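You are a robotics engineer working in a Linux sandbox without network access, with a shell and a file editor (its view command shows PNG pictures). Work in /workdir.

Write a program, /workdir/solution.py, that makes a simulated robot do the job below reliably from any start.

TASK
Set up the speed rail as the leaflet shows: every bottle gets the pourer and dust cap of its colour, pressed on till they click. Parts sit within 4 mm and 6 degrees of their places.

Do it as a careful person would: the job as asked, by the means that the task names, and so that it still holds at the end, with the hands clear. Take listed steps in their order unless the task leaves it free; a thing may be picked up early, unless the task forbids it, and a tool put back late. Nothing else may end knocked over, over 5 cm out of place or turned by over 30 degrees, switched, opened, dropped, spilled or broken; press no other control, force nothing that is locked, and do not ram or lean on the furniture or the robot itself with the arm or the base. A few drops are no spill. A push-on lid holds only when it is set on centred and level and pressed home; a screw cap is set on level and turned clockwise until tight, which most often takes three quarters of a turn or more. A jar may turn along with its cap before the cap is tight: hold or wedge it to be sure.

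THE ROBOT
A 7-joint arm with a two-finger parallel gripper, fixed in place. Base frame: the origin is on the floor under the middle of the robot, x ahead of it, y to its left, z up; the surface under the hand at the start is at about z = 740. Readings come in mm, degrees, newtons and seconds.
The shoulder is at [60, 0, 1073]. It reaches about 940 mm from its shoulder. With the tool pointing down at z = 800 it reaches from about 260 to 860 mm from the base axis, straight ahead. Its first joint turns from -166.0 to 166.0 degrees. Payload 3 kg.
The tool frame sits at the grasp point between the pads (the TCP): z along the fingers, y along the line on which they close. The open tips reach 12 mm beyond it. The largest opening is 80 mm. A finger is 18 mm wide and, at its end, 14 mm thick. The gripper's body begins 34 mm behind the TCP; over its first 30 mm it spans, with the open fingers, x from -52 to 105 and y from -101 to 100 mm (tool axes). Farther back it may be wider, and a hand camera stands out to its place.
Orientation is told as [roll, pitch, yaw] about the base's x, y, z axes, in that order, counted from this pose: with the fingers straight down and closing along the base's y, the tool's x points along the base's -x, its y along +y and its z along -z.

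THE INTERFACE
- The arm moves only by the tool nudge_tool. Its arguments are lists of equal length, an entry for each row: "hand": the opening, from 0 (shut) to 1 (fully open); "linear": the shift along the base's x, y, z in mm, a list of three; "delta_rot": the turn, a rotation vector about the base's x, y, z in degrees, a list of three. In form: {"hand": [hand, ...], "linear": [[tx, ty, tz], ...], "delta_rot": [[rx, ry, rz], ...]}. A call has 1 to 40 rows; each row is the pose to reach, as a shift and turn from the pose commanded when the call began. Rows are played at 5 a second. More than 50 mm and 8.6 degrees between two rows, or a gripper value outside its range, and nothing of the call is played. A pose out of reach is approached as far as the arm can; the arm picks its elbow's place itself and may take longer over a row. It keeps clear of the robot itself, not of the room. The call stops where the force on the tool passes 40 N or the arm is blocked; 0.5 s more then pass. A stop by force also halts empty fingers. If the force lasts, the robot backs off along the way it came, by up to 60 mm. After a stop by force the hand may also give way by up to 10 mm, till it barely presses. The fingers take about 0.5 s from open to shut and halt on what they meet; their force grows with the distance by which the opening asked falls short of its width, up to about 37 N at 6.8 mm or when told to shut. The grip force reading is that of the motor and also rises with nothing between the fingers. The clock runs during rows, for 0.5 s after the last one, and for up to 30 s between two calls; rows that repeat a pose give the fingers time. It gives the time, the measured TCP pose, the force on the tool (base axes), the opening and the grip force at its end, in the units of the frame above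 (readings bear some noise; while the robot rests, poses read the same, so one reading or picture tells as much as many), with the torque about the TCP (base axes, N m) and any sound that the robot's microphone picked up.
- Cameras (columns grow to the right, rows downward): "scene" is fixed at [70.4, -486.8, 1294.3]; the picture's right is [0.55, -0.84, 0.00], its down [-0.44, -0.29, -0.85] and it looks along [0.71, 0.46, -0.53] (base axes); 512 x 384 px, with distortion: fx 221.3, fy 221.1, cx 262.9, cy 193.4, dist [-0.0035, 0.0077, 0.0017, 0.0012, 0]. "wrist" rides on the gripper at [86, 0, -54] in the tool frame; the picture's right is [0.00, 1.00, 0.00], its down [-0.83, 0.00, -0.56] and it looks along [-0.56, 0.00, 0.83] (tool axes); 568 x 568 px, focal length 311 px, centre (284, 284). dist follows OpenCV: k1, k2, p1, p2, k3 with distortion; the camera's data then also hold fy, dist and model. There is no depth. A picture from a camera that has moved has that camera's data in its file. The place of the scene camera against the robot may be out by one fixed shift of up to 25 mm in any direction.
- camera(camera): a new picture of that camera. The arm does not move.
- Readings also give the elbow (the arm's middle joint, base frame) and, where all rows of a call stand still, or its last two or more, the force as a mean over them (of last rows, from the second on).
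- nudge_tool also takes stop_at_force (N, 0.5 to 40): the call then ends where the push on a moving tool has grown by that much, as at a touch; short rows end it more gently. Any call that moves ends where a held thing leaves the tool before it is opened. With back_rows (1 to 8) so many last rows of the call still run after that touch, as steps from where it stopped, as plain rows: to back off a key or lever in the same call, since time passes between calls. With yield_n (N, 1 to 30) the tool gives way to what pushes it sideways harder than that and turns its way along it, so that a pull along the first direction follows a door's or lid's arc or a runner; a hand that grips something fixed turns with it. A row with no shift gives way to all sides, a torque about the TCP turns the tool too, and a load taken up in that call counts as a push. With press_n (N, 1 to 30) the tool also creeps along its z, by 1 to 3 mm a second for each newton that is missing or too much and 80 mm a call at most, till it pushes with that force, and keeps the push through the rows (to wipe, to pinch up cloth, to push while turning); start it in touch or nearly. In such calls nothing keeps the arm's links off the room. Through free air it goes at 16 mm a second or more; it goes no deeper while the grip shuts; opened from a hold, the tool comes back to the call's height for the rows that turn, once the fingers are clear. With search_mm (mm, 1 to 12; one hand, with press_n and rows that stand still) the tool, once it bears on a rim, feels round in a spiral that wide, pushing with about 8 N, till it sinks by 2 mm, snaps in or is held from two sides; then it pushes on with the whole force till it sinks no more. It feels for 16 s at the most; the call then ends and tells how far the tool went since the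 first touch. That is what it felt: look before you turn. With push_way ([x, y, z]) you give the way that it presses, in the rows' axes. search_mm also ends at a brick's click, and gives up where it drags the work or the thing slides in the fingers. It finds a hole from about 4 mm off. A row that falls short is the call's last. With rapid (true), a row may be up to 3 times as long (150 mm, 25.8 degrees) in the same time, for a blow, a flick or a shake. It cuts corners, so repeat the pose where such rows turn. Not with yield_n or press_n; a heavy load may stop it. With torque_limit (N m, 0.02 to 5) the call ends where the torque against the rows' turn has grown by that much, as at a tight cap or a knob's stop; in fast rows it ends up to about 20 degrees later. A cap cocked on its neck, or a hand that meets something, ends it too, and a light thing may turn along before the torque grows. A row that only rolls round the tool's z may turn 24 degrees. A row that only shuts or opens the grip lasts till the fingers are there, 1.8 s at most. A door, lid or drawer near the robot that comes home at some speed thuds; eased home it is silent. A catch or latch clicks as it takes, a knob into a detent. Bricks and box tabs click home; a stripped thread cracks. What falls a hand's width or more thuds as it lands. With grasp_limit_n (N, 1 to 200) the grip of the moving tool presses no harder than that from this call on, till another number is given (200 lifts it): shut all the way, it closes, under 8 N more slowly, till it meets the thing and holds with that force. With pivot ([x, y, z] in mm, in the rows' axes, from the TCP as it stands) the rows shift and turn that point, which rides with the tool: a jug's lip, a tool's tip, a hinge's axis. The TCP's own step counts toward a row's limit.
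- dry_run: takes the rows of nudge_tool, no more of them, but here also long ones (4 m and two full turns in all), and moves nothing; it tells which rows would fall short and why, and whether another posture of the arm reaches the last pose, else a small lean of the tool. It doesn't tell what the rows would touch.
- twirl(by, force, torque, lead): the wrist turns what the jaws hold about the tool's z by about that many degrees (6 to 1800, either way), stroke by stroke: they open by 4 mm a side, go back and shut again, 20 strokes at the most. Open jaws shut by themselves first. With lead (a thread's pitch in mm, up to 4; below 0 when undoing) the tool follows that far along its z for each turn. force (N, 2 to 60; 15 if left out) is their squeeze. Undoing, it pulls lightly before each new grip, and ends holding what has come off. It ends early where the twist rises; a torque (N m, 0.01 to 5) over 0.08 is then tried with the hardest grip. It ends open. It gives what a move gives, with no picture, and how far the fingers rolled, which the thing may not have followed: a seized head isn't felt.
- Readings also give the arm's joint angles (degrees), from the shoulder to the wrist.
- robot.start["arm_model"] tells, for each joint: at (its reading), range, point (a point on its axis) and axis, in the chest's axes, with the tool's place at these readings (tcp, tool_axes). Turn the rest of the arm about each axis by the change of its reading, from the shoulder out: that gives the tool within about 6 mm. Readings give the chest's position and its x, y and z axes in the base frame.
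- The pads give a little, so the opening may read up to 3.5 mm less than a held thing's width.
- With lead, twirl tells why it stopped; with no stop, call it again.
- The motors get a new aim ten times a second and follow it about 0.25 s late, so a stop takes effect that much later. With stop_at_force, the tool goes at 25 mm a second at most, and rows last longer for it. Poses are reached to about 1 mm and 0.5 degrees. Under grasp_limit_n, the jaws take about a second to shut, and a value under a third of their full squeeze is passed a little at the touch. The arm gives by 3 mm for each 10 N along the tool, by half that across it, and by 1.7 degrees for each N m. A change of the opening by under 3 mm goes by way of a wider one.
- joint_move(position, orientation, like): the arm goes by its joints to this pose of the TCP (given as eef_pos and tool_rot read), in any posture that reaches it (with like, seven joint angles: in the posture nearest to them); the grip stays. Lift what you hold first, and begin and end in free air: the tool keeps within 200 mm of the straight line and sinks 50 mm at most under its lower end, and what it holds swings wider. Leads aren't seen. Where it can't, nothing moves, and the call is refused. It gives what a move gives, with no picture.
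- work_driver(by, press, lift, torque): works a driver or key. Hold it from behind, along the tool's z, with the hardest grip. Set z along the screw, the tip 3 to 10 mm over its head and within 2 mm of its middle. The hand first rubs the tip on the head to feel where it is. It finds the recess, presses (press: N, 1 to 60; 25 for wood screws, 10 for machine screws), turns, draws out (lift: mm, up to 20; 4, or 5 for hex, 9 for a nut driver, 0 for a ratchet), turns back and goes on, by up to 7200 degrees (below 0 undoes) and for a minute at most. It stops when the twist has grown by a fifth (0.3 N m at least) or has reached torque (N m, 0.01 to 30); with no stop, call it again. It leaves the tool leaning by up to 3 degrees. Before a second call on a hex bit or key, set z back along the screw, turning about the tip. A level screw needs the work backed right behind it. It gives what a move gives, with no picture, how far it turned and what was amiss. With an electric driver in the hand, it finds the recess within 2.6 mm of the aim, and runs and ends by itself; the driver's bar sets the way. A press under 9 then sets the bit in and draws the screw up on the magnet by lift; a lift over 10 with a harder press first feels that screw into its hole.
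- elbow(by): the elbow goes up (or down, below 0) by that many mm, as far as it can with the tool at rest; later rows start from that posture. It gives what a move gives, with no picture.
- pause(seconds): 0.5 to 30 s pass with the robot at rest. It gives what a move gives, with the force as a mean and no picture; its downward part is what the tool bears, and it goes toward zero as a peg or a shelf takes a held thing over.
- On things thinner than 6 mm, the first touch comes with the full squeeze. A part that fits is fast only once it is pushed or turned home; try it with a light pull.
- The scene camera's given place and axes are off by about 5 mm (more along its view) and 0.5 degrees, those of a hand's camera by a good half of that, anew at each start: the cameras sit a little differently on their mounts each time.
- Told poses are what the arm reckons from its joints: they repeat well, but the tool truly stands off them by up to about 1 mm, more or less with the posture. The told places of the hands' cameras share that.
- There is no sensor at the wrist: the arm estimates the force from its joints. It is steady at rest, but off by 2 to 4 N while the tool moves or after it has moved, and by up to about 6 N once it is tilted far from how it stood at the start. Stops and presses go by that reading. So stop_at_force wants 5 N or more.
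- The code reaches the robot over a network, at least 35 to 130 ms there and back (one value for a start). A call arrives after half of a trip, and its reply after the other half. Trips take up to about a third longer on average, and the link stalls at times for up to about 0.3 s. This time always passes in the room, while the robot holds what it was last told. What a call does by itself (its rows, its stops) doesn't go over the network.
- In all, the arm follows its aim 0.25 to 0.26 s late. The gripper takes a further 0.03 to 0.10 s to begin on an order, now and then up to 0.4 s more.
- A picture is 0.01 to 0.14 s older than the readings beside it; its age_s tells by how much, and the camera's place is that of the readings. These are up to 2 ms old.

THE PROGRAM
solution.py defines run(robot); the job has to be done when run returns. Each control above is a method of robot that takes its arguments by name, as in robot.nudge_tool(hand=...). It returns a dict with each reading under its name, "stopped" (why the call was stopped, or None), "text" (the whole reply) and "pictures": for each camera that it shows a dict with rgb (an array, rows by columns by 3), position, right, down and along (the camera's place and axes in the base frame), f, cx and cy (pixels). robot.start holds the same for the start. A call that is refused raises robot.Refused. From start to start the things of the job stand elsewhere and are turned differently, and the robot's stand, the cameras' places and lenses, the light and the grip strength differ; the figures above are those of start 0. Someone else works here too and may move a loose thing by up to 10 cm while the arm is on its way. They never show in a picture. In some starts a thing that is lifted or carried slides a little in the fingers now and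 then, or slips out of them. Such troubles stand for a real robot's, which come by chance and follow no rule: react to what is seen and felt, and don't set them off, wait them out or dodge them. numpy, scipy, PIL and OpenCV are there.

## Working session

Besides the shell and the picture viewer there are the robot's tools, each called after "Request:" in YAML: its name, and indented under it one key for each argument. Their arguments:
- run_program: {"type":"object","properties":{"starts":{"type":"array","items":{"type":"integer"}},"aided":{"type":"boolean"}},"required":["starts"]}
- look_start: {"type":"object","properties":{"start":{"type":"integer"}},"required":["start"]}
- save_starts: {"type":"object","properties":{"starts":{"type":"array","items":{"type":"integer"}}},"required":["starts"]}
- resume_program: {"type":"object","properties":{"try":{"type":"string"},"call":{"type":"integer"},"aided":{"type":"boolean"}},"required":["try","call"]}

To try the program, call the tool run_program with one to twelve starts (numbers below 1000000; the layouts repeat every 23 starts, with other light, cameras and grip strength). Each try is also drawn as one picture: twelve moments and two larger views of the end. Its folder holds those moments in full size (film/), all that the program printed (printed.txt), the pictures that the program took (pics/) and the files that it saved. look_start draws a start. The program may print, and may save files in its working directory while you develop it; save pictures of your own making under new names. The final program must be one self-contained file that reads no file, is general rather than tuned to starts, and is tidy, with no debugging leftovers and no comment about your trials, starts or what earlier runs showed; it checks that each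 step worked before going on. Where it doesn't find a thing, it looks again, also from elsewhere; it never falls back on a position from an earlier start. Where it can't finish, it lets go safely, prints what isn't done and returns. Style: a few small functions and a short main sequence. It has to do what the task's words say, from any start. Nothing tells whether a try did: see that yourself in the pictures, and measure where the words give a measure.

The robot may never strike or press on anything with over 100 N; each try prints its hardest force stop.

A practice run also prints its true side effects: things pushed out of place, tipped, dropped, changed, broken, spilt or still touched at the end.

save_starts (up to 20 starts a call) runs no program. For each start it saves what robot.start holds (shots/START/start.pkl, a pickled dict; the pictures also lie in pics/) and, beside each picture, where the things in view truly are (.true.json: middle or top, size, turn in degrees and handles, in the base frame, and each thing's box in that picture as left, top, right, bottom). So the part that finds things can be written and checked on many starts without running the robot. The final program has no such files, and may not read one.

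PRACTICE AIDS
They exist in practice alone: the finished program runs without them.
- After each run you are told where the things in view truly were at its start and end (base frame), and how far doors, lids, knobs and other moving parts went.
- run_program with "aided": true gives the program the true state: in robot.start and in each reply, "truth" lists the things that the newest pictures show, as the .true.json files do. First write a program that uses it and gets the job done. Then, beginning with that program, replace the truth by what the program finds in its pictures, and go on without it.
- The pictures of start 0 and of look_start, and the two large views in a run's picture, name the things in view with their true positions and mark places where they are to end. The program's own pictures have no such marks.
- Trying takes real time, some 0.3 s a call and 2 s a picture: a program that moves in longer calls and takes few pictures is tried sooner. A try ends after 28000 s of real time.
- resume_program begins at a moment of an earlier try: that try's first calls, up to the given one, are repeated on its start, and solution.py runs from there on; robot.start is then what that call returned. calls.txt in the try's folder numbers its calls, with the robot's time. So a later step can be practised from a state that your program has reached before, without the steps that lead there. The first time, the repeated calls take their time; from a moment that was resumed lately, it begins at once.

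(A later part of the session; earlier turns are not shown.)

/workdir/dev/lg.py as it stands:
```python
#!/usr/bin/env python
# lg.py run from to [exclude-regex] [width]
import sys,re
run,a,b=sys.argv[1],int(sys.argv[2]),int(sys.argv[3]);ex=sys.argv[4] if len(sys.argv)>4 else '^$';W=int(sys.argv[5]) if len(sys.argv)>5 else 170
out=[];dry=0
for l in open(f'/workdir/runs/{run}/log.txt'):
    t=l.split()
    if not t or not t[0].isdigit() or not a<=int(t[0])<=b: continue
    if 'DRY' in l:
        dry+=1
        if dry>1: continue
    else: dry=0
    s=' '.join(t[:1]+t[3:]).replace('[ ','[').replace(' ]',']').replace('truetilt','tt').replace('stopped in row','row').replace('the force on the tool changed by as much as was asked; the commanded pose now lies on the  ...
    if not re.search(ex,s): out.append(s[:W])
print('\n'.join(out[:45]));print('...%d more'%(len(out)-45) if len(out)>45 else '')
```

```bash
cd /workdir && sed -n '542,552p' runs/023_start108/calls.txt | tr '\n' ';'; dev/lg.py 023_start108 515 590 "DRY" 150; echo; dev/lg.py 023_start106 655 690 DRY 150; echo; dev/lg.py 023_start93 788 840 DRY 150; echo;  dev/lg.py 023_start101 890 925 DRY 150;  dev/lg.py 023_start101 985 1015 DRY 150; echo; dev/lg.py 023_start100 825 858 DRY 150; grep -A1 "check_seat = black bottle" runs/023_start100/log.txt | cut -c1-150
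```

```text
542 735.6 s dry_run;543 737.0 s nudge_tool;544 742.0 s nudge_tool;545 743.0 s elbow;546 745.6 s nudge_tool;547 746.5 s nudge_tool;548 747.2 s nudge_tool;549 752.8 s nudge_tool;550 754.0 s nudge_tool;551 755.4 s nudge_tool;552 757.1 s nudge_tool;516 check_seat = red bottle True 0.65 [3.4 -42.2 758.] tilt 0.0 ERR [0.9 -0.3 0.5] tt 0 yaw -44.0
516 label_bearing = 225
516 carry_out green bottle -> SEAT h130 sl-0 off0.0 cost 0+1+2 lean 0 op 43
520 confirm = True 0.59 [-0.3 -0.1 0.]
522 take = w 25.6 of 26.4 F 30.3 q [62 35 -6 96 4 48 12]
524 slid_in_hand = prior 0.0 ERR [-1.1 0.7 0.5] tt 0 yaw -137.0
527 slid_in_hand = prior 0.0 ERR [-0.7 -0. 0.5] tt 0 yaw 173.0
528 lower = -1.0 F [-0.1, 0.7, 1.9]
541 check_seat = green bottle True 0.67 [3.5 -115.3 759.] tilt 0.6 ERR [0.5 -1. 1.5] tt 0 yaw 173.0
541 label_bearing = 58
547 > nudge_tool {} STOP row 1: the force on the tool passed its limit at 40 N (the readings are from after the stop); the c None F [1.0, -0.1, -0.6] 
547 take = w 26.3 of 26.4 F 31.3 q [41 55 -24 65 21 66 85]
550 lower = -2.0 F [0.5, 0.9, 2.3]
563 check_seat = green bottle True 0.60 [4.3 -112.6 758.] tilt 0.0 ERR [1.3 0.6 0.5] tt 0 yaw -20.0
563 label_bearing = 251
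568 take = w 25.9 of 26.4 F 31.1 q [34 51 -11 68 10 61 12]
571 lower = -2.0 F [-1.4, -0.5, 2.8]
584 check_seat = green bottle True 0.64 [2.1 -114.6 759.5] tilt 0.3 ERR [-0. -2. 2.] tt 0 yaw -46.0
584 label_bearing = 223
584 carry_out black pourer -> SEAT h28 sl60 off0.0 cost 0+11+30 lean 9 op 46
588 confirm = True 0.64 [1. 0.3 0.]
590 take = w 28.8 of 29.6 F 30.5 q [29 31 -1 135 4 5 -1]


657 check_seat = black pourer True 0.68 [3.4 176.1 882.] tilt 0.0 ERR [1. -0.5 0.] tt 0 yaw -107.0
657 carry_out yellow pourer -> SEAT h28 sl30 off0.0 cost 0+19+12 lean 30 op 46
661 > nudge_tool {} None F [-1.3, 0.0, -0.8] w 45.7 at [666.1, 514.6, 881.5]
661 EXC carry_out Trouble('out of reach')
663 > pause {'seconds': 3} None F [-1.0, -0.4, -1.2] w 45.7 at [664.4, 513.2, 926.3]
683 measure = yellow pourer True 0.69 [15.8 429.5 740.] tilt 0.0 ERR [0.7 -1. 0.] tt 0 yaw -115.0
683 carry_out yellow pourer -> SEAT h28 sl30 off0.0 cost 0+20+12 lean 30 op 46
688 confirm = True 0.70 [0.1 -0.2 0.]
690 take = w 28.7 of 29.6 F 39.1 q [37 78 13 48 -22 26 -171]


790 check_seat = yellow dust cap True 0.68 [3.2 103.1 914.] tilt 0.0 ERR [-1.1 0.5 -0.5] tt 0 yaw 117.0
790 carry_out white dust cap -> SEAT h24 sl-0 off0.0 cost 0+1+1 lean 0 op 34
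795 confirm = False 0.18 [-0.6 -0.4 0.]
806 measure = white dust cap True 0.50 [-320.2 441. 740.] tilt 0.0 ERR [-1.3 -0.3 -0.5] tt 0 yaw 171.0
810 confirm = False 0.16 [-0.3 -0.1 0.]
820 measure = white dust cap True 0.42 [-320.2 441. 740.] tilt 0.0 ERR [-1.3 -0.3 -0.5] tt 0 yaw 171.0
820 carry_out white dust cap -> SEAT h24 sl-0 off0.0 cost 0+2+1 lean 0 op 34
824 confirm = True 0.61 [-0.3 0. 0.]
826 take = w 17.6 of 18.0 F 21.8 q [49 28 6 134 -9 18 40]
828 slid_in_hand = prior 0.0 ERR [-1.3 0.7 0.5] tt 0 yaw 171.0
831 slid_in_hand = prior 0.0 ERR [-0.9 -0.1 -0.5] tt 0 yaw 148.0
832 > nudge_tool {'stop_at_force': 14} STOP row 17: force snap F [0.2, -1.3, 1.9] w 17.3 at [663.4, 11.0, 941.2]
832 lower = 0.2 F [0.2, -1.3, 1.9]


893 check_seat = yellow dust cap True 0.69 [4.1 104.5 915.] tilt 0.8 ERR [-0.2 -0. 0.5] tt 0 yaw -61.0
893 carry_out white dust cap -> SEAT h24 sl-10 off0.0 cost 0+19+4 lean 11 op 34
897 confirm = False 0.31 [16.9 -7.2 0.]
908 measure = white dust cap True 0.67 [-120.7 12.7 752.1] tilt 4.8 ERR [0.5 0.1 1.5] tt 0 yaw -131.0
912 confirm = True 0.30 [10.3 -4.2 0.]
914 take = w 17.4 of 18.0 F 39.9 q [45 31 -11 127 -12 16 64]
916 slid_in_hand = prior 4.8 ERR [-2.5 0.1 3.5] tt 3 yaw -102.0
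919 slid_in_hand = prior 0.0 ERR [-1.7 -1.9 3.5] tt 5 yaw -48.0
920 lower = 29.9 F [1.2, 0.6, 1.7]
921 > nudge_tool {'press_n': 16, 'search_mm': 5, 'push_way': [0, 0, -1]} STOP row 6: it sank and bears again, or is held from two sides; the commanded

986 confirm = True 0.61 [0.1 0.1 0.]
988 take = w 39.4 of 38.0 F 40.1 q [79 8 -9 159 5 13 5]
990 slid_in_hand = prior 0.3 ERR [0.9 1.6 1.1] tt 0 yaw -72.0
995 slid_in_hand = prior 0.0 ERR [0.8 -0.1 0.5] tt 0 yaw -140.0
996 lower = 22.9 F [0.3, -1.1, 2.1]
997 > nudge_tool {'press_n': 9, 'search_mm': 5, 'push_way': [0, 0, -1]} STOP row 6: it sank and bears again, or is held from two sides; the commanded 
998 lower = -1.0 F [0.1, -1.6, 5.5]
1011 check_seat = steel jigger True 0.54 [1.9 -180. 758.6] tilt 0.4 ERR [-0.3 -0.2 1.1] tt 0 yaw -140.0
1015 > joint_move {} None F [0.1, -0.3, 1.3] w 80.0 at [451.2, 178.5, 1150.5]
1015 END []


826 check_seat = green dust cap True 0.60 [5. -112.3 914.] tilt 0.0 ERR [0.8 0.8 -0.5] tt 0 yaw -55.0
826 carry_out steel jigger -> SEAT h68 sl-10 off0.0 cost 0+21+7 lean 10 op 56
831 confirm = True 0.59 [-1.1 -1. 0.]
833 take = w 38.2 of 38.1 F 44.2 q [-17 49 22 84 -14 58 -145]
835 slid_in_hand = prior 0.0 ERR [1. -0. -0.5] tt 0 yaw -162.0
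839 slid_in_hand = prior 0.0 ERR [-0.3 -0.9 -0.5] tt 0 yaw 91.0
840 lower = 20.1 F [0.2, 0.0, -0.1]
841 > nudge_tool {'press_n': 9, 'search_mm': 5, 'push_way': [0, 0, -1]} None F [-0.9, 5.5, 6.5] w 35.5 at [669.2, -101.7, 823.2] t: 1318.5
842 lower = -1.0 F [0.3, 4.4, -1.3]
854 check_seat = steel jigger True 0.60 [4.7 -181.6 758.] tilt 0.0 ERR [0.5 0.5 0.5] tt 0 yaw 94.0
858 > joint_move {} None F [0.2, 0.1, -1.1] w 80.0 at [490.2, -11.6, 1149.8]
858 END []

 428   648   90   check_seat = black bottle True 0.65 [  3.6 175.6 758. ] tilt 0.0 ERR [1.1 0.7 0.5] truetilt 0 yaw 119.0
 428   648   90   label_bearing = 26
--
 448   680   91   check_seat = black bottle True 0.64 [  4.7 175.4 758. ] tilt 0.0 ERR [1.2 1.5 0.5] truetilt 0 yaw -87.0
 448   680   91   label_bearing = 182
```

```bash
cd /workdir && cat mk.sh && wc -l src/*
```

```text
#!/bin/bash
# mk.sh [final]
cd /workdir; cat src/*.py > solution.py; [ "$1" = final ] || cat dev/trace.py >> solution.py
python -c "import solution" && wc -l solution.py
  273 src/a_model.py
  242 src/b_arm.py
  172 src/c_vision.py
  228 src/d_find.py
  241 src/e_plan.py
  169 src/f_eyes.py
  248 src/g_job.py
 1573 total
```

```bash
cd /workdir && cat src/g_job.py
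```

```text
# ---------------------------------------------------------------- handling the parts

HOVER = 45.0  # how far over a grasp or a goal the last straight stretch begins


def hover_over(pose):
    """The pose from which the fingers come down on either side of a part."""
    return shifted(pose, HOVER * unit(UP - pose[2, 1] * pose[:3, 1]))


def take(arm, part, hold, stance):
    """From the hover pose, grips the part."""
    stop = arm.play(line(arm.pose, stance.pose, 5), settle=1, stop_at_force=10)
    if stop and norm((arm.pose - stance.pose)[:3, 3]) > 3:
        arm.failed.append(stance.pose)
        raise Trouble(f"the way down to the {part} is blocked")
    if not max(hold.width - 5, 3) < arm.grip(0) < hold.widest + 4:
        arm.failed.append(stance.pose)
        arm.grip(stance.opening)
        raise Trouble(f"the fingers missed the {part}")
    arm.held, part.foot, part.done = part.moved(inv(arm.pose)), None, False


def rise(arm, by=HOVER):
    if stop := arm.play(line(arm.pose, shifted(arm.pose, by * UP), 8)):
        raise Trouble(stop)


def pose_for(arm, goal, about):
    """The tool's pose, turned about like this one, at which the held part is at the goal."""
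    rotation = turn(swing(about[:3, :3] @ arm.held.axis, goal.axis)) @ about[:3, :3]
    return frame(rotation, goal.foot - rotation @ arm.held.foot)


def stance_for(arm, goal):
    """The easiest stance in which the held part is at the goal, for the hold as it now is."""
    width = arm.reply["grip_width"]
    return best_stance(arm, Hold(inv(arm.held.pose), width, width, 0), goal, arm.world.placed())


def carry(arm, eyes, move):
    """Brings the held part over its goal, and anew if it slides on the way; gives the pose at which it will be there."""
    gripped, may_swing = arm.held, lever(arm.pose, arm.held.moved(arm.pose)) > SWING_LEVER
    rise(arm, HOVER + 110 * may_swing)
    slid = eyes.follow_hold(may_swing)
    if gripped.moved(arm.pose).upright and norm(arm.held.middle - gripped.middle) > 8:
        put_down(arm, move.part)
        raise Trouble(f"the {move.part} was about to slip from the fingers")
    for _ in range(3):
        stance = stance_for(arm, move.goal) if slid else move.drop
        if stance.cost == np.inf:
            break
        pose = pose_for(arm, move.goal, stance.pose)
        arm.travel(shifted(pose, HOVER * UP), onward=[pose])
        if not (slid := eyes.follow_hold(may_swing)):
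            return pose
    raise Trouble(f"the {move.part} has slid too far in the fingers")


def lower(arm, pose, beyond, force):
    """Goes down to the pose, and a little beyond, until it meets this force; gives the height left."""
    arm.play(line(arm.pose, shifted(pose, -beyond * UP), 3.5), settle=1, stop_at_force=force)
    return (arm.pose - pose)[2, 3]


def feel_in(arm, force):
    """Feels round for the hole on whose rim the held part has landed."""
    arm.play([arm.pose], settle=5, press_n=force, search_mm=5, push_way=[0, 0, -1])
    arm.pose = read_pose(arm.reply)


def set_down(arm, pose, into_pocket):
    if lower(arm, pose, 1, 7) > 12 and into_pocket:
        feel_in(arm, 9)
        if lower(arm, frame(arm.pose[:3, :3], (*arm.pose[:2, 3], pose[2, 3])), 1, 7) > 12:
            raise Trouble(f"the {arm.held} does not go into its pocket")


def press_on(arm, pose):
    """Presses the held part home; tells whether it clicked."""
    arm.heard = ""
    if lower(arm, pose, 8, 14) > 8 and "snap" not in arm.heard:
        feel_in(arm, 16)
    if "snap" not in arm.heard:
        if (arm.pose - pose)[2, 3] > 8:
            raise Trouble(f"the {arm.held} does not go on")
        lower(arm, arm.pose, 12, 22)
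    return "snap" in arm.heard


def let_go(arm, part, opening):
    left = arm.held.moved(arm.pose)
    arm.held, part.foot, part.axis = None, left.foot, left.axis
    arm.grip(opening)
    rise(arm, max(HOVER, left.skin[:, 2].max() + 28 - arm.pose[2, 3]))


def turn_bottle(arm, bottle, by):
    hold, start, end = plan_turn(arm, bottle, by)
    arm.travel(hover_over(start.pose), start.opening)
    take(arm, bottle, hold, start)
    rise(arm, 4)
    arm.play(next(arm.routes(shifted(end, 4 * UP), 40)), settle=1)
    lower(arm, end, 2, 7)
    let_go(arm, bottle, start.opening)


def face_label(arm, eyes, bottle):
    """Turns a bottle in its pocket until its label faces the front; only then is it done."""
    for allowed in (2.4, 2.4, 2.4, 3, 4, 5, 5):
        off = wrap(bearing(-arm.world.bench[:3, 0]) - label_bearing(eyes.check_seat(bottle), bottle))
        if not bottle.done or abs(off) < allowed:
            return
        bottle.done = False
        turn_bottle(arm, bottle, off)


def approach(arm, eyes, move):
    """Goes over the part; tells whether it is still where the move expects it."""
    part, expected = move.part, move.part.foot
    for looked_again in (False, True):
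        arm.travel(hover_over(move.pick.pose), move.pick.opening, [move.pick.pose])
        if eyes.confirm(part, 12 if looked_again else 4):
            return True
        eyes.locate(part)
        if part.foot is None or norm(part.foot - expected) > 3:
            return False
    arm.failed.append(move.pick.pose)
    return False


def carry_out(arm, eyes, move):
    """Makes one move and looks how it ended."""
    part, goal = move.part, move.goal
    if approach(arm, eyes, move):
        push_on = goal.done and arm.world.host(part)
        loosely_on = push_on and norm((part.foot - goal.foot) / (4, 4, 12)) < 1
        take(arm, part, move.hold, move.pick)
        pose = pose_for(arm, goal, arm.pose) if loosely_on else carry(arm, eyes, move)
        clicked = press_on(arm, pose) if push_on else set_down(arm, pose, goal.done)
        let_go(arm, part, move.drop.opening)
        part.moves += 1
        if goal.done and part.shape is BOTTLE:
            face_label(arm, eyes, part)
        elif goal.done:
            eyes.check_seat(part, clicked)
        if not part.done:
            eyes.locate(part)


def put_down(arm, part):
    """Sets the held part down on whatever is under it."""
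    lower(arm, arm.pose, arm.held.moved(arm.pose).skin[:, 2].min() - TABLE, 7)
    let_go(arm, part, min(arm.reply["grip_width"] + 14, 80))


def put_away(arm, part):
    """Sets the held part down, on a spare spot if there is a way to one."""
    world, now = arm.world, arm.held.moved(arm.pose)
    for goal in (goal for spot in spare_spots(world, now) for goal in poses_on(world, now, spot)):
        stance = stance_for(arm, goal)
        if stance.cost < np.inf and arm.try_travel(shifted(stance.pose, HOVER * UP), onward=[stance.pose]):
            break
    put_down(arm, part)


def free_hand(arm, part):
    """After a mishap, backs off upward and empties the hand."""
    with suppress(Trouble):
        if arm.pose[2, 3] < 1020:
            rise(arm)
    with suppress(Trouble):
        if arm.held:
            put_away(arm, part)


def attempt(arm, eyes, move):
    """Makes a move; if it goes wrong, frees the hand and finds the part and its neighbours again."""
    try:
        carry_out(arm, eyes, move)
    except Trouble as trouble:
        print(f"Trying again: {trouble}.")
        where = arm.pose[:3, 3]
        free_hand(arm, move.part)
        eyes.look_after_mishap(move.part, where)


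# ---------------------------------------------------------------- the job

def set_free(arm, eyes, part):
    """Sets a small part aside if the bottles in the rail will be in its way; where they already are, they come out meanwhile."""
    world, moves, taken_out = arm.world, part.moves, []
    for _ in range(8):
        if part.foot is None or part.moves > moves or not will_be_hemmed_in(arm, part):
            break
        if not (move := plan_clearing(arm, part, [other for other in world.placed() if not (other.done and world.host(other))])):
            break
        if move.part.done:
            taken_out.append(move)
        attempt(arm, eyes, move)
    for out in reversed(taken_out):
        if out.part.foot is not None and norm(out.part.middle - out.goal.middle) < 5:
            attempt(arm, eyes, Move(0, out.part, world.seated(out.part), out.hold, out.drop, out.pick))


def seat(arm, eyes, part):
    """Brings a part to its place, in as many moves as that takes; tells whether it is there."""
    host = arm.world.host(part)
    for _ in range(10):
        if part.done or (host and not (host.done and arm.world.named(BOTTLE, part.colour).done)):
            break
        if part.foot is None:
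            eyes.search([part])
        if part.foot is None or not (move := plan_seating(arm, part)):
            break
        attempt(arm, eyes, move)
    return part.done


def set_up_rail(arm, eyes):
    """Goes through the leaflet's steps in order. A step that is stuck starts a new round; only the last round passes over it."""
    parts = arm.world.parts
    eyes.survey()
    for rounds_left in (3, 2, 1, 0):
        eyes.locate_all([part for part in parts if not part.done])
        for part in parts:
            if not part.done and part.shape is not BOTTLE:
                set_free(arm, eyes, part)
        for shape in STEPS:
            in_turn = sorted((part for part in parts if part.shape is shape), key=lambda part: part.foot is None or part.upright)
            if not all([seat(arm, eyes, part) for part in in_turn]) and rounds_left:
                break


def run(robot):
    world = World([Part(shape, colour) for shape in STEPS for colour in (["steel"] if shape is JIGGER else COLOURS)])
    arm = Arm(robot, world)
    try:
        set_up_rail(arm, Eyes(arm))
    except (Trouble, robot.Refused) as trouble:
        print(f"Stopped: {trouble}.")
    with suppress(Trouble, robot.Refused):
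        free_hand(arm, arm.held)
        arm.unwind()
    left = [str(part) for part in world.parts if not part.done]
    print(f"Not done: {', '.join(left)}." if left else "The speed rail is set up.")
```

```bash
cd /workdir && cat src/a_model.py src/b_arm.py
```

```text
"""Sets up the speed rail as its leaflet shows: bottles (labels to the front), pourers, dust caps, jigger.

Lengths are in mm, angles in degrees, and poses are 4 x 4 matrices. The bench frame lies under the
middle of the rail, with x toward the leaflet, y along the rail to the left and z as in the base frame.
"""
from contextlib import suppress
from dataclasses import dataclass, field
from functools import cache, cached_property
from itertools import groupby, product

import cv2
import numpy as np
from numpy.linalg import inv, norm
from scipy import ndimage
from scipy.optimize import least_squares
from scipy.spatial.transform import Rotation

X, Y, UP = np.eye(3)
CORNERS = np.array(list(product((-1.0, 1.0), repeat=3)))
TOOL_DOWN = np.diag([-1.0, 1.0, -1.0])
TABLE, BOARD, POCKET_FLOOR, BLOCK_TOP, RAIL_TOP = 740.0, 750.0, 758.0, 774.0, 782.0
COLOURS = ("black", "yellow", "white", "red", "green")
POCKET_X, TAG_X = 3.8, -34.0
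POCKET_Y = dict(black=175.0, yellow=103.0, white=31.0, red=-41.0, green=-113.0, steel=-180.0)
BLOCK_HOLES = [(-130.0, 48.0 + 56 * k, BLOCK_TOP) for k in range(5)]

# Boxes in the bench frame, each as its lowest and its highest corner.
BOARD_BOX = ((-166, -379, 700), (122, 379, BOARD))
RAIL_BOX = ((-42, -215, TABLE), (42, 215, RAIL_TOP))
TAG_BOX = ((TAG_X - 6, -25, RAIL_TOP), (TAG_X + 6, 25, RAIL_TOP))  # as if in front of a pocket at y = 0
BLOCK_BOX = ((-149, 24, 700), (-111, 296, BLOCK_TOP))
PEG_BOXES = [((-134, -52 - 56 * k, 700), (-126, -44 - 56 * k, 763)) for k in range(5)]
ROOM_BOX = ((-3000, -730, 0), (375, 3000, 3000))
# The leaflet and its stand, in the frame of its foot edge, with z up the sheet.
LEAFLET_BOX, STAND_BOX = ((0, -211, -5), (8, 211, 306)), ((0, -175, -5), (150, 175, 306))


class Trouble(Exception):
    """A step did not work out."""


# ---------------------------------------------------------------- geometry

def first(pair):
    return pair[0]


def unit(v):
    return v / np.maximum(norm(v, axis=-1, keepdims=True), 1e-9)


def heading(degrees, rise=0.0):
    """Unit vectors with this compass direction and this rise over the level."""
    a, b = np.broadcast_arrays(np.radians(degrees), np.radians(rise))
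    return np.stack([np.cos(a) * np.cos(b), np.sin(a) * np.cos(b), np.sin(b)], -1)


def bearing(v):
    return np.degrees(np.arctan2(v[..., 1], v[..., 0]))


def between(a, b):
    return np.degrees(np.arccos(np.clip((a * b).sum(-1), -1, 1)))


def wrap(degrees):
    return (degrees + 180) % 360 - 180


def turn(vector):
    """Rotation matrices of rotation vectors."""
    vector = np.array(vector, float)
    return Rotation.from_rotvec(vector.reshape(-1, 3), degrees=True).as_matrix().reshape(vector.shape + (3,))


def turn_vector(matrix):
    return Rotation.from_matrix(matrix).as_rotvec(degrees=True)


def swing(a, b):
    """The shortest rotation vector that takes direction a to direction b."""
    return unit(np.cross(a, b)) * between(a, b)[..., None]


def frame(rotation, place):
    pose = np.zeros(np.broadcast_shapes(np.shape(rotation)[:-2], np.shape(place)[:-1]) + (4, 4))
    pose[..., :3, :3], pose[..., :3, 3], pose[..., 3, 3] = rotation, place, 1
    return pose


def shifted(pose, by):
    return frame(pose[..., :3, :3], pose[..., :3, 3] + by)


def apply(pose, points):
    """Points of a frame in its parent's axes; several poses give one set of points each."""
    place = pose[:3, 3] if pose.ndim == 2 else pose[..., None, :3, 3]
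    return np.asarray(points, float) @ np.swapaxes(pose[..., :3, :3], -1, -2) + place


def grid(*axes):
    return np.stack(np.meshgrid(*axes, indexing="ij"), -1).reshape(-1, len(axes)).astype(float)


def box_distance(points, box):
    low, high = np.array(box, float)
    out = np.abs(points - (low + high) / 2) - (high - low) / 2
    x, y, z = np.moveaxis(out, -1, 0)
    outside = np.sqrt(np.maximum(x, 0) ** 2 + np.maximum(y, 0) ** 2 + np.maximum(z, 0) ** 2)
    return outside + np.minimum(np.maximum(np.maximum(x, y), z), 0)


# ---------------------------------------------------------------- the parts and the bench

class Shape:
    """A solid of revolution made of pieces, each a finish and a profile of (height, radius).

    rises: the slope of its axis in each way that it can lie.
    shows_at: the heights over the ground at which its colour shows best, standing and lying.
    """

    def __init__(self, name, pieces, rises, shows_at):
        self.name, self.rises, self.shows_at = name, rises, shows_at
        self.pieces = [(finish, np.array(profile, float)) for finish, profile in pieces]
        self.profile = np.vstack([profile for _, profile in self.pieces])
        self.length, self.radius = self.profile.max(0)
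        self.middle = dict(self.pieces)["paint"][[0, -1], 0].mean()
        height, out = np.meshgrid(np.arange(-40, 190, 0.5), np.arange(0, 70, 0.5), indexing="ij")
        solid = (out <= self.radius_at(height)) & (height >= 0) & (height <= self.length)
        self.field = (ndimage.distance_transform_edt(~solid) - ndimage.distance_transform_edt(solid)) / 2

    def radius_at(self, height):
        return np.interp(height, *self.profile.T)

    def distance(self, points, foot, axis):
        offset = points - foot
        height = offset @ axis
        out = np.sqrt(np.maximum(np.einsum("...i,...i", offset, offset) - height ** 2, 0))
        h, r = np.clip(height, -40, 189), np.minimum(out, 69)
        return self.field[(2 * h + 80.5).astype(int), (2 * r + 0.5).astype(int)] + np.hypot(height - h, out - r)

    def depth(self, axis):
        """How far the lowest point lies under the foot."""
        rise = axis[..., 2:]
        return (self.profile[:, 1] * np.sqrt(np.maximum(1 - rise ** 2, 0)) - self.profile[:, 0] * rise).max(-1)

    def skin(self, foot, axis):
        """Points all over the surface."""
        heights = np.linspace(0, self.length, 10)
        rings = np.vstack([self.profile, np.c_[heights, self.radius_at(heights)]])
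        around = heading(np.arange(0, 360, 30)) @ turn(swing(UP, axis)).T
        return (foot + rings[:, None, :1] * axis + rings[:, None, 1:] * around).reshape(-1, 3)


BOTTLE = Shape("bottle", [("glass", [(0, 22), (4, 25.7), (35.3, 25.7)]), ("label", [(35.3, 26), (70, 26)]),
                          ("paint", [(70, 26), (85, 26)]), ("glass", [(85, 25.6), (94, 25.6), (118, 12.5), (145, 13.4)])],
               rises=[0], shows_at=[65, 28])
POURER = Shape("pourer", [("black", [(0, 6.2), (4, 8.2), (20.3, 8.8)]), ("paint", [(20.3, 14.8), (31, 14.8)]),
                          ("steel", [(31, 4.9), (60, 2.7)])], rises=[21, -8], shows_at=[28, 17])
CAP = Shape("dust cap", [("paint", [(0, 8.9), (28, 9), (32, 7.7), (35, 0.5)])], rises=[0, 34], shows_at=[24, 11])
JIGGER = Shape("jigger", [("mirror", [(0, 18.8), (35, 10), (77, 19)]), ("paint", [(77, 19), (83, 20.3)])],
               rises=[1], shows_at=[82, 26])
STEPS = [BOTTLE, POURER, CAP, JIGGER]
SEAT_HEIGHT = {BOTTLE: POCKET_FLOOR, POURER: POCKET_FLOOR + 124, CAP: POCKET_FLOOR + 156, JIGGER: POCKET_FLOOR}


@dataclass(eq=False)
class Part:
    shape: Shape
    colour: str
    foot: np.ndarray = None
    axis: np.ndarray = None
    done: bool = False
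    moves: int = 0

    def __str__(self):
        return f"{self.colour} {self.shape.name}"

    @property
    def middle(self):
        return self.foot + self.shape.middle * self.axis

    @property
    def upright(self):
        return bool(self.axis[2] > 0.95)

    @property
    def pose(self):
        return frame(turn(bearing(self.axis) * UP) @ turn(between(self.axis, UP) * Y), self.foot)

    @property
    def skin(self):
        return self.shape.skin(self.foot, self.axis)

    def moved(self, by):
        return Part(self.shape, self.colour, apply(by, self.foot), by[:3, :3] @ self.axis)

    def at(self, middle, axis):
        return Part(self.shape, self.colour, middle - self.shape.middle * axis, axis)


@dataclass
class World:
    """What is known of the room: the frames of the bench and of the leaflet's foot, and the parts."""
    parts: list = field(default_factory=list)
    bench: np.ndarray = None
    leaflet: np.ndarray = None
    unknown: float = 190.0  # how high over the table things may stand that have not been seen yet

    def placed(self, but=()):
        """The parts whose poses are known. What has been pressed on goes wherever its bottle goes."""
        parts = [self.riding(part) if part.done and self.host(part) else part for part in self.parts if part not in but]
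        return [part for part in parts if part.foot is not None]

    def named(self, shape, colour):
        return next((part for part in self.parts if (part.shape, part.colour) == (shape, colour)), None)

    def host(self, part):
        """The part on which this one sits in the end, if any."""
        return self.named({POURER: BOTTLE, CAP: POURER}.get(part.shape), part.colour)

    def riders(self, part):
        """What has been pressed on to this part, and on to that."""
        on_it = [other for other in self.parts if other.done and self.host(other) is part]
        return on_it + [rider for other in on_it for rider in self.riders(other)]

    def riding(self, part):
        """A pourer or a cap as it sits on its bottle."""
        bottle = self.named(BOTTLE, part.colour)
        foot = None if bottle.foot is None else bottle.foot + (SEAT_HEIGHT[part.shape] - POCKET_FLOOR) * bottle.axis
        return Part(part.shape, part.colour, foot, bottle.axis, done=True)

    def seated(self, part):
        """The part as it is to end."""
        bottle, pocket = self.named(BOTTLE, part.colour), apply(self.bench, (POCKET_X, POCKET_Y[part.colour], 0))
        x, y, _ = bottle.foot if self.host(part) and bottle.done else pocket
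        return Part(part.shape, part.colour, np.array([x, y, SEAT_HEIGHT[part.shape]]), UP, done=True)

    def ground(self, points):
        """The height of the table, board, block or rail under these points."""
        flat, boxes = apply(inv(self.bench), points) * (1, 1, 0) + (0, 0, TABLE), (RAIL_BOX, BLOCK_BOX, BOARD_BOX)
        return np.select([box_distance(flat, box) <= 0 for box in boxes], [high[2] for _, high in boxes], TABLE)

    def resting(self, shape, spots, axes):
        """Where the middle of a part is when it rests on the ground at these spots with these axes."""
        height = self.ground(spots) + shape.depth(axes) + shape.middle * axes[..., 2]
        return spots * (1, 1, 0) + height[..., None] * UP

    def in_sight(self, point, eyes, part=None):
        """The room round the line of sight from each eye to a point of this part."""
        rays = point + unit(eyes - point)[:, None] * np.arange(12, 200, 6)[:, None]
        return self.distance(rays, self.placed([part])).min(1)

    def has_room(self, part, others):
        """Whether the part could be where it is without being inside a fixture or one of the others."""
        return self.distance(np.vstack([part.skin, part.middle]), others).min() > -7

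    def distance(self, points, parts):
        """From each point to the nearest of the fixtures and of these parts."""
        nearest = points[..., 2] - TABLE - self.unknown
        if self.bench is None:
            return nearest
        local, at_leaflet = apply(inv(self.bench), points), apply(inv(self.leaflet), points)
        nearest = np.minimum(nearest, -box_distance(local, ROOM_BOX))
        for box in (LEAFLET_BOX, STAND_BOX):
            nearest = np.minimum(nearest, box_distance(at_leaflet, box))
        low = points[..., 2] < RAIL_TOP + 100
        for box in [BOARD_BOX, RAIL_BOX, BLOCK_BOX] + PEG_BOXES:
            nearest[low] = np.minimum(nearest[low], box_distance(local[low], box))
        for part in parts:
            near = (np.abs(points[..., 0] - part.middle[0]) < 150) & (np.abs(points[..., 1] - part.middle[1]) < 150)
            nearest[near] = np.minimum(nearest[near], part.shape.distance(points[near], part.foot, part.axis))
        return nearest


# ---------------------------------------------------------------- the arm

CAMERA_MOUNT = frame(turn((0, -34.2, 0)) @ turn((0, 0, 90)), (86.2, 0, -53.8))


def box_balls(low, high, radius):
    """Balls (x, y, z, radius) that line a box from within."""
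    low, high = np.add(low, radius), np.subtract(high, radius)
    centres = grid(*[np.linspace(a, b, 2 + int((b - a) / (2.4 * radius))) for a, b in zip(low, high)])
    centres = centres[(np.isclose(centres, low) | np.isclose(centres, high)).any(1)]
    return np.c_[centres, np.full(len(centres), radius)]


def hand_boxes(opening):
    """The hand in the tool frame: the pads, the rest of the fingers, the body and the camera."""
    finger = np.array([((-9, 0, -6), (9, 15, 12)), ((-10, 9, -20), (10, 23, -6)), ((-11, 9, -36), (11, 27, -18))])
    left = finger + (0, opening / 2, 0)
    fingers = np.stack([left, np.sort(left * (1, -1, 1), 1)], 1).reshape(-1, 2, 3)
    return np.vstack([fingers, [((-20, -102, -50), (20, 102, -34)), ((-24, -105, -125), (24, 105, -46)),
                                ((-53, -17, -84), (-22, 17, -43)), ((70, -24, -88), (114, 24, -42))]])


@cache
def hand_balls(opening):
    balls = [box_balls(*box, radius) for box, radius in zip(hand_boxes(opening), (3, 3, 5, 5, 5, 5, 6, 14, 5, 10))]
    return np.vstack(balls + [[(50, 0, -82, 16), (0, 0, -130, 48), (0, -75, -138, 28), (0, 75, -138, 28)]])


class Chain:
    """The arm's kinematics, to tell beforehand what it reaches and where its wrist will be."""

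    def __init__(self, start):
        model, chest = start["arm_model"], np.array(start["chest position"])
        self.at, self.limits = np.array(model["at"]), np.array(model["range"], float).T
        self.limits[:, 6] += (8, -8)  # the arm picks its own elbow, which shifts the last joint
        self.points, self.axes = np.array(model["point"]) + chest, unit(np.array(model["axis"]))
        self.tool = frame(read_pose(start)[:3, :3], model["tcp"] + chest)

    def forward(self, angles):
        """The tool's poses, and a point on each joint's axis and that axis."""
        pose, points, axes = frame(np.eye(3), np.zeros((len(angles), 3))), [], []
        for point, axis, change in zip(self.points, self.axes, (angles - self.at).T):
            points.append(pose[:, :3, :3] @ point + pose[:, :3, 3])
            axes.append(pose[:, :3, :3] @ axis)
            rotation = turn(change[:, None] * axis)
            pose = pose @ frame(rotation, point - rotation @ point)
        return pose @ self.tool, np.stack(points, 1), np.stack(axes, 1)

    def solve(self, poses):
        """Elbow-up joint angles for these poses, and the degrees left to the nearest limit (-1: out of reach)."""
        side = bearing(poses[:, :3, 3] - self.points[0])
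        easy = np.tile([0.0, 15, 0, 105, 0, 60, 0], (len(poses), 1))
        centre = self.limits[:, 6].mean()
        easy[:, 0], easy[:, 6] = side, centre + wrap(side - lean_and_yaw(poses)[1] - centre)
        angles, freedom = easy.copy(), np.array([1, 1, 0.3, 1, 1, 1, 1])
        for step in range(24):
            now, points, axes = self.forward(angles)
            error = np.c_[(poses - now)[:, :3, 3] / 5, turn_vector(poses[:, :3, :3] @ now[:, :3, :3].transpose(0, 2, 1))]
            lever = np.cross(axes, now[:, None, :3, 3] - points) * np.radians(1) / 5
            effect = np.concatenate([lever, axes], 2) * freedom[:, None]
            pull = -angles * (0, 0, 1, 0, 0.05, 0, 0) * (step < 18)
            rest = error - np.einsum("njk,nj->nk", effect, pull)
            push = np.linalg.solve(effect.transpose(0, 2, 1) @ effect + 0.003 * np.eye(6), rest[..., None])
            change = ((effect @ push)[..., 0] + pull) * freedom
            angles += change / np.maximum(np.abs(change).max(1, keepdims=True) / 25, 1)
            angles[:, 3] = np.maximum(angles[:, 3], 32)
        angles[:, 6] = centre + wrap(angles[:, 6] - centre)
        room = np.minimum(np.minimum(angles - self.limits[0], self.limits[1] - angles).min(1), angles[:, 3] - 32)
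        bend = angles[:, 5] * np.cos(np.radians(angles[:, 4]))  # a wrist that is bent back is apt to flip over
        return angles, np.where(norm(error, axis=1) < 0.3, np.minimum(room, 20 + bend), -1)

    def balls(self, angles):
        """Centres and radii of balls around the wrist and the forearm, which bulges to one side."""
        tool, points, axes = self.forward(angles)
        elbow, wrist, side = points[:, 3], points[:, 4], axes[:, 5]
        centres = [tool[:, :3, 3] - back * tool[:, :3, 2] for back in (180, 240)]
        centres += [wrist + share * (elbow - wrist) + out * side for share, out in ((0, 0), (0.25, 0), (0.5, 0), (0, 80), (0.28, 70))]
        return np.stack(centres, 1), np.array([55, 55, 85, 80, 70, 50, 35])


def read_pose(reply):
    return frame(Rotation.from_euler("xyz", reply["tool_rot"], degrees=True).as_matrix() @ TOOL_DOWN, reply["eef_pos"])


def tool_rotation(lean, yaw):
    return turn(np.multiply.outer(yaw, UP)) @ turn(lean) @ TOOL_DOWN


def lean_and_yaw(pose):
    """The inverse of tool_rotation."""
    lean = swing(-UP, pose[..., :3, 2])
    level = turn(-lean) @ pose[..., :3, :3] @ TOOL_DOWN
    return (lean[..., None, :] @ level)[..., 0, :], bearing(level[..., 0])


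def line(a, b, step):
    """Poses after a up to b on a straight line."""
    shift, rotation = (b - a)[:3, 3], turn_vector(b[:3, :3] @ a[:3, :3].T)
    share = np.linspace(0, 1, 2 + int(max(norm(shift), 5.5 * norm(rotation)) / step))[1:, None]
    return frame(turn(share * rotation) @ a[:3, :3], a[:3, 3] + share * shift)


class Arm:
    """Moves the tool clear of all that the world holds, and keeps the commanded pose."""

    def __init__(self, robot, world):
        self.robot, self.world, self.reply = robot, world, robot.start
        self.chain, self.pose, self.opening = Chain(robot.start), read_pose(robot.start), 80.0
        self.held = None  # the part in the fingers, with its place in the tool frame
        self.heard, self.failed = "", []  # the sounds so far, and the poses at which something went wrong

    def play(self, poses, settle=0, **options):
        """Runs through the poses; returns why the robot stopped early, if it did."""
        poses = np.array(list(poses) + [poses[-1]] * settle)
        for rows in np.array_split(poses, (len(poses) + 39) // 40):
            self.reply = self.robot.nudge_tool(**self.rows(rows), **options)
            self.heard += f" {self.reply.get('heard', '')}"
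            short = self.reply["stopped"] or ("out of reach" if "out of reach" in self.reply["text"] else None)
            self.pose = read_pose(self.reply) if short else rows[-1]
            if self.held and (self.reply["grip_width"] < 2 or "left the tool" in (short or "")):
                lost, self.held = self.held, None
                raise Trouble(f"the {lost} slipped from the fingers")
            if short:
                return short
        return None

    def rows(self, poses):
        turns = turn_vector(poses[:, :3, :3] @ self.pose[:3, :3].T)
        for before, now in zip(turns, turns[1:]):  # go on past half a turn without a jump
            now -= 360 * unit(now) * (norm(now - before) > 180)
        return dict(hand=[self.opening / 80] * len(poses), linear=(poses - self.pose)[:, :3, 3].tolist(), delta_rot=turns.tolist())

    def grip(self, opening):
        self.opening = float(opening)
        self.play([self.pose], settle=2)
        return self.reply["grip_width"]

    def clearance(self, poses, opening=80):
        """The room left round the hand, its load and the wrist at each pose, and the room left in the joints."""
        balls, parts = hand_balls(round(opening)), self.world.placed()
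        if self.held:
            balls = np.vstack([balls, np.pad(self.held.skin, ((0, 0), (0, 1)))])
        hand = (self.world.distance(apply(poses, balls[:, :3]), parts) - balls[:, 3]).min(1)
        wrist, joints = self.wrist_clearance(poses, parts)
        return np.minimum(hand, wrist), joints

    def wrist_clearance(self, poses, parts):
        """The room left round the wrist and in the joints."""
        angles, room = self.chain.solve(poses)
        centres, radii = self.chain.balls(angles)
        return (self.world.distance(centres, parts) - radii).min(1), room

    def routes(self, goal, step):
        """Ways to the goal, the direct one first: on arcs round the shoulder, turning the way that the last joint allows."""
        def through(*knots):
            rows = []
            for a, b in zip(knots, knots[1:]):
                side, out, up, twist, *lean = b - a
                length = max(norm([np.radians(side) * max(a[1], b[1]), out, up]), 5.5 * (abs(side + twist) + norm(lean)))
                rows.append(np.linspace(a, b, 2 + int(length / step))[1:])
            side, out, up, twist, *lean = np.vstack(rows).T
            return frame(tool_rotation(np.transpose(lean), side + twist), base + heading(side) * out[:, None] + UP * up[:, None])

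        ends, base = np.array([self.pose, goal]), self.chain.points[0] * (1, 1, 0)
        angles = np.vstack([self.reply["joint angles"], self.chain.solve(ends[1:])[0]])
        places, (leans, yaws) = ends[:, :3, 3] - base, lean_and_yaw(ends)
        twists = -angles[:, 6] - angles[:, 4] * np.cos(np.radians(angles[:, 5]))
        twists += wrap(yaws - bearing(places) - twists)
        knots = np.c_[bearing(places), norm(places[:, :2], axis=1), places[:, 2], twists, leans]
        lifted = knots + (0, 0, 60, 0, 0, 0, 0)
        yield through(*knots)
        for near, far, twist, lean in ((380, 999, 360, 90), (380, 640, 360, 90), (380, 420, 360, 90), (480, 520, 110, 0)):
            for height in np.arange(min(*places[:, 2], 1000) + 10, 1150, 35):
                lows, highs = (-180, near, height, -twist, -lean, -lean, 0), (180, far, 2000, twist, lean, lean, 0)
                yield through(knots[0], *np.clip(knots, lows, highs), knots[1])
                yield through(knots[0], lifted[0], *np.clip(lifted, lows, highs), lifted[1], knots[1])

    def effort(self, poses):
        """The length of a way; with a load, stretches count more where it would fall far or behind the rail's front."""
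        if not self.held:
            return len(poses)
        x, _, z = apply(inv(self.world.bench), poses[:, :3, 3]).T
        return np.sum(1 + (z - TABLE - self.held.shape.length) / 100 + 3 * (x > -110))

    def try_travel(self, goal, opening=80, onward=()):
        """Goes through free air to the goal, where an empty hand takes this opening; tells whether there was a way.

        onward: the poses that the arm has to reach from there.
        """
        ends, on_the_way = np.array([self.pose, goal]), min(self.reply["grip_width"], opening)
        at_ends = np.clip(self.clearance(ends, on_the_way)[0], -8, 16) - 2
        for poses in sorted(self.routes(goal, 22 if self.held else 36), key=self.effort):
            wanted = np.minimum((at_ends + norm(poses[:, None, :2, 3] - ends[:, :2, 3], axis=2) / 6).min(1), 25)
            if (self.clearance(poses, on_the_way)[0] >= wanted).all() and self.reaches(np.array([*poses, *onward])):
                if not self.held and opening < self.opening:
                    self.grip(opening)
                if stop := self.play(poses, settle=2):
                    raise Trouble(stop)
                if not self.held and opening > self.opening:
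                    self.grip(opening)
                self.lift_elbow()
                return True
        return False

    def lift_elbow(self):
        """The elbow strays as the arm moves; this brings it back up to where the plans expect it."""
        _, points, _ = self.chain.forward(self.chain.solve(self.pose[None])[0])
        if norm(self.reply["elbow"] - points[0, 3]) > 50:
            self.reply = self.robot.elbow(by=300)

    def travel(self, goal, opening=80, onward=()):
        if self.twisted and not self.held:
            self.unwind()
        if not (self.try_travel(goal, opening, onward) or self.unwind() and self.try_travel(goal, opening, onward)):
            self.failed.append(goal)
            raise Trouble("no free way for the arm")

    def reaches(self, poses):
        some = poses[::-1][::(len(poses) + 39) // 40][::-1]
        return "would fall short" not in self.robot.dry_run(**self.rows(some))["text"]

    @property
    def twisted(self):
        _, _, upper_arm, _, forearm, _, _ = self.reply["joint angles"]
        return abs(upper_arm) > 85 or abs(forearm) > 125

    def unwind(self, side=None):
        """Goes high up on this side of the robot and takes the plain elbow-up posture; tells whether it could."""
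        side = np.clip(bearing(self.pose[:3, 3]), -45, 75) if side is None else side
        goal = frame(tool_rotation(5 * Y, side), self.chain.points[0] * (1, 1, 0) + 430 * heading(side) + 1150 * UP)
        way_there = (goal - self.pose)[:3, 3]
        if self.world.bench is None:
            self.play(line(self.pose, shifted(self.pose, way_there * UP), 36))
        elif not any(map(self.try_travel, (goal, shifted(self.pose, way_there), shifted(self.pose, way_there * UP)))):
            return False
        orientation = Rotation.from_matrix(goal[:3, :3] @ TOOL_DOWN).as_euler("xyz", degrees=True)
        self.reply = self.robot.joint_move(position=goal[:3, 3].tolist(), orientation=orientation.tolist(),
                                           like=self.chain.solve(goal[None])[0][0].tolist())
        self.pose = read_pose(self.reply) if self.reply["stopped"] else goal
        return not self.reply["stopped"]
```

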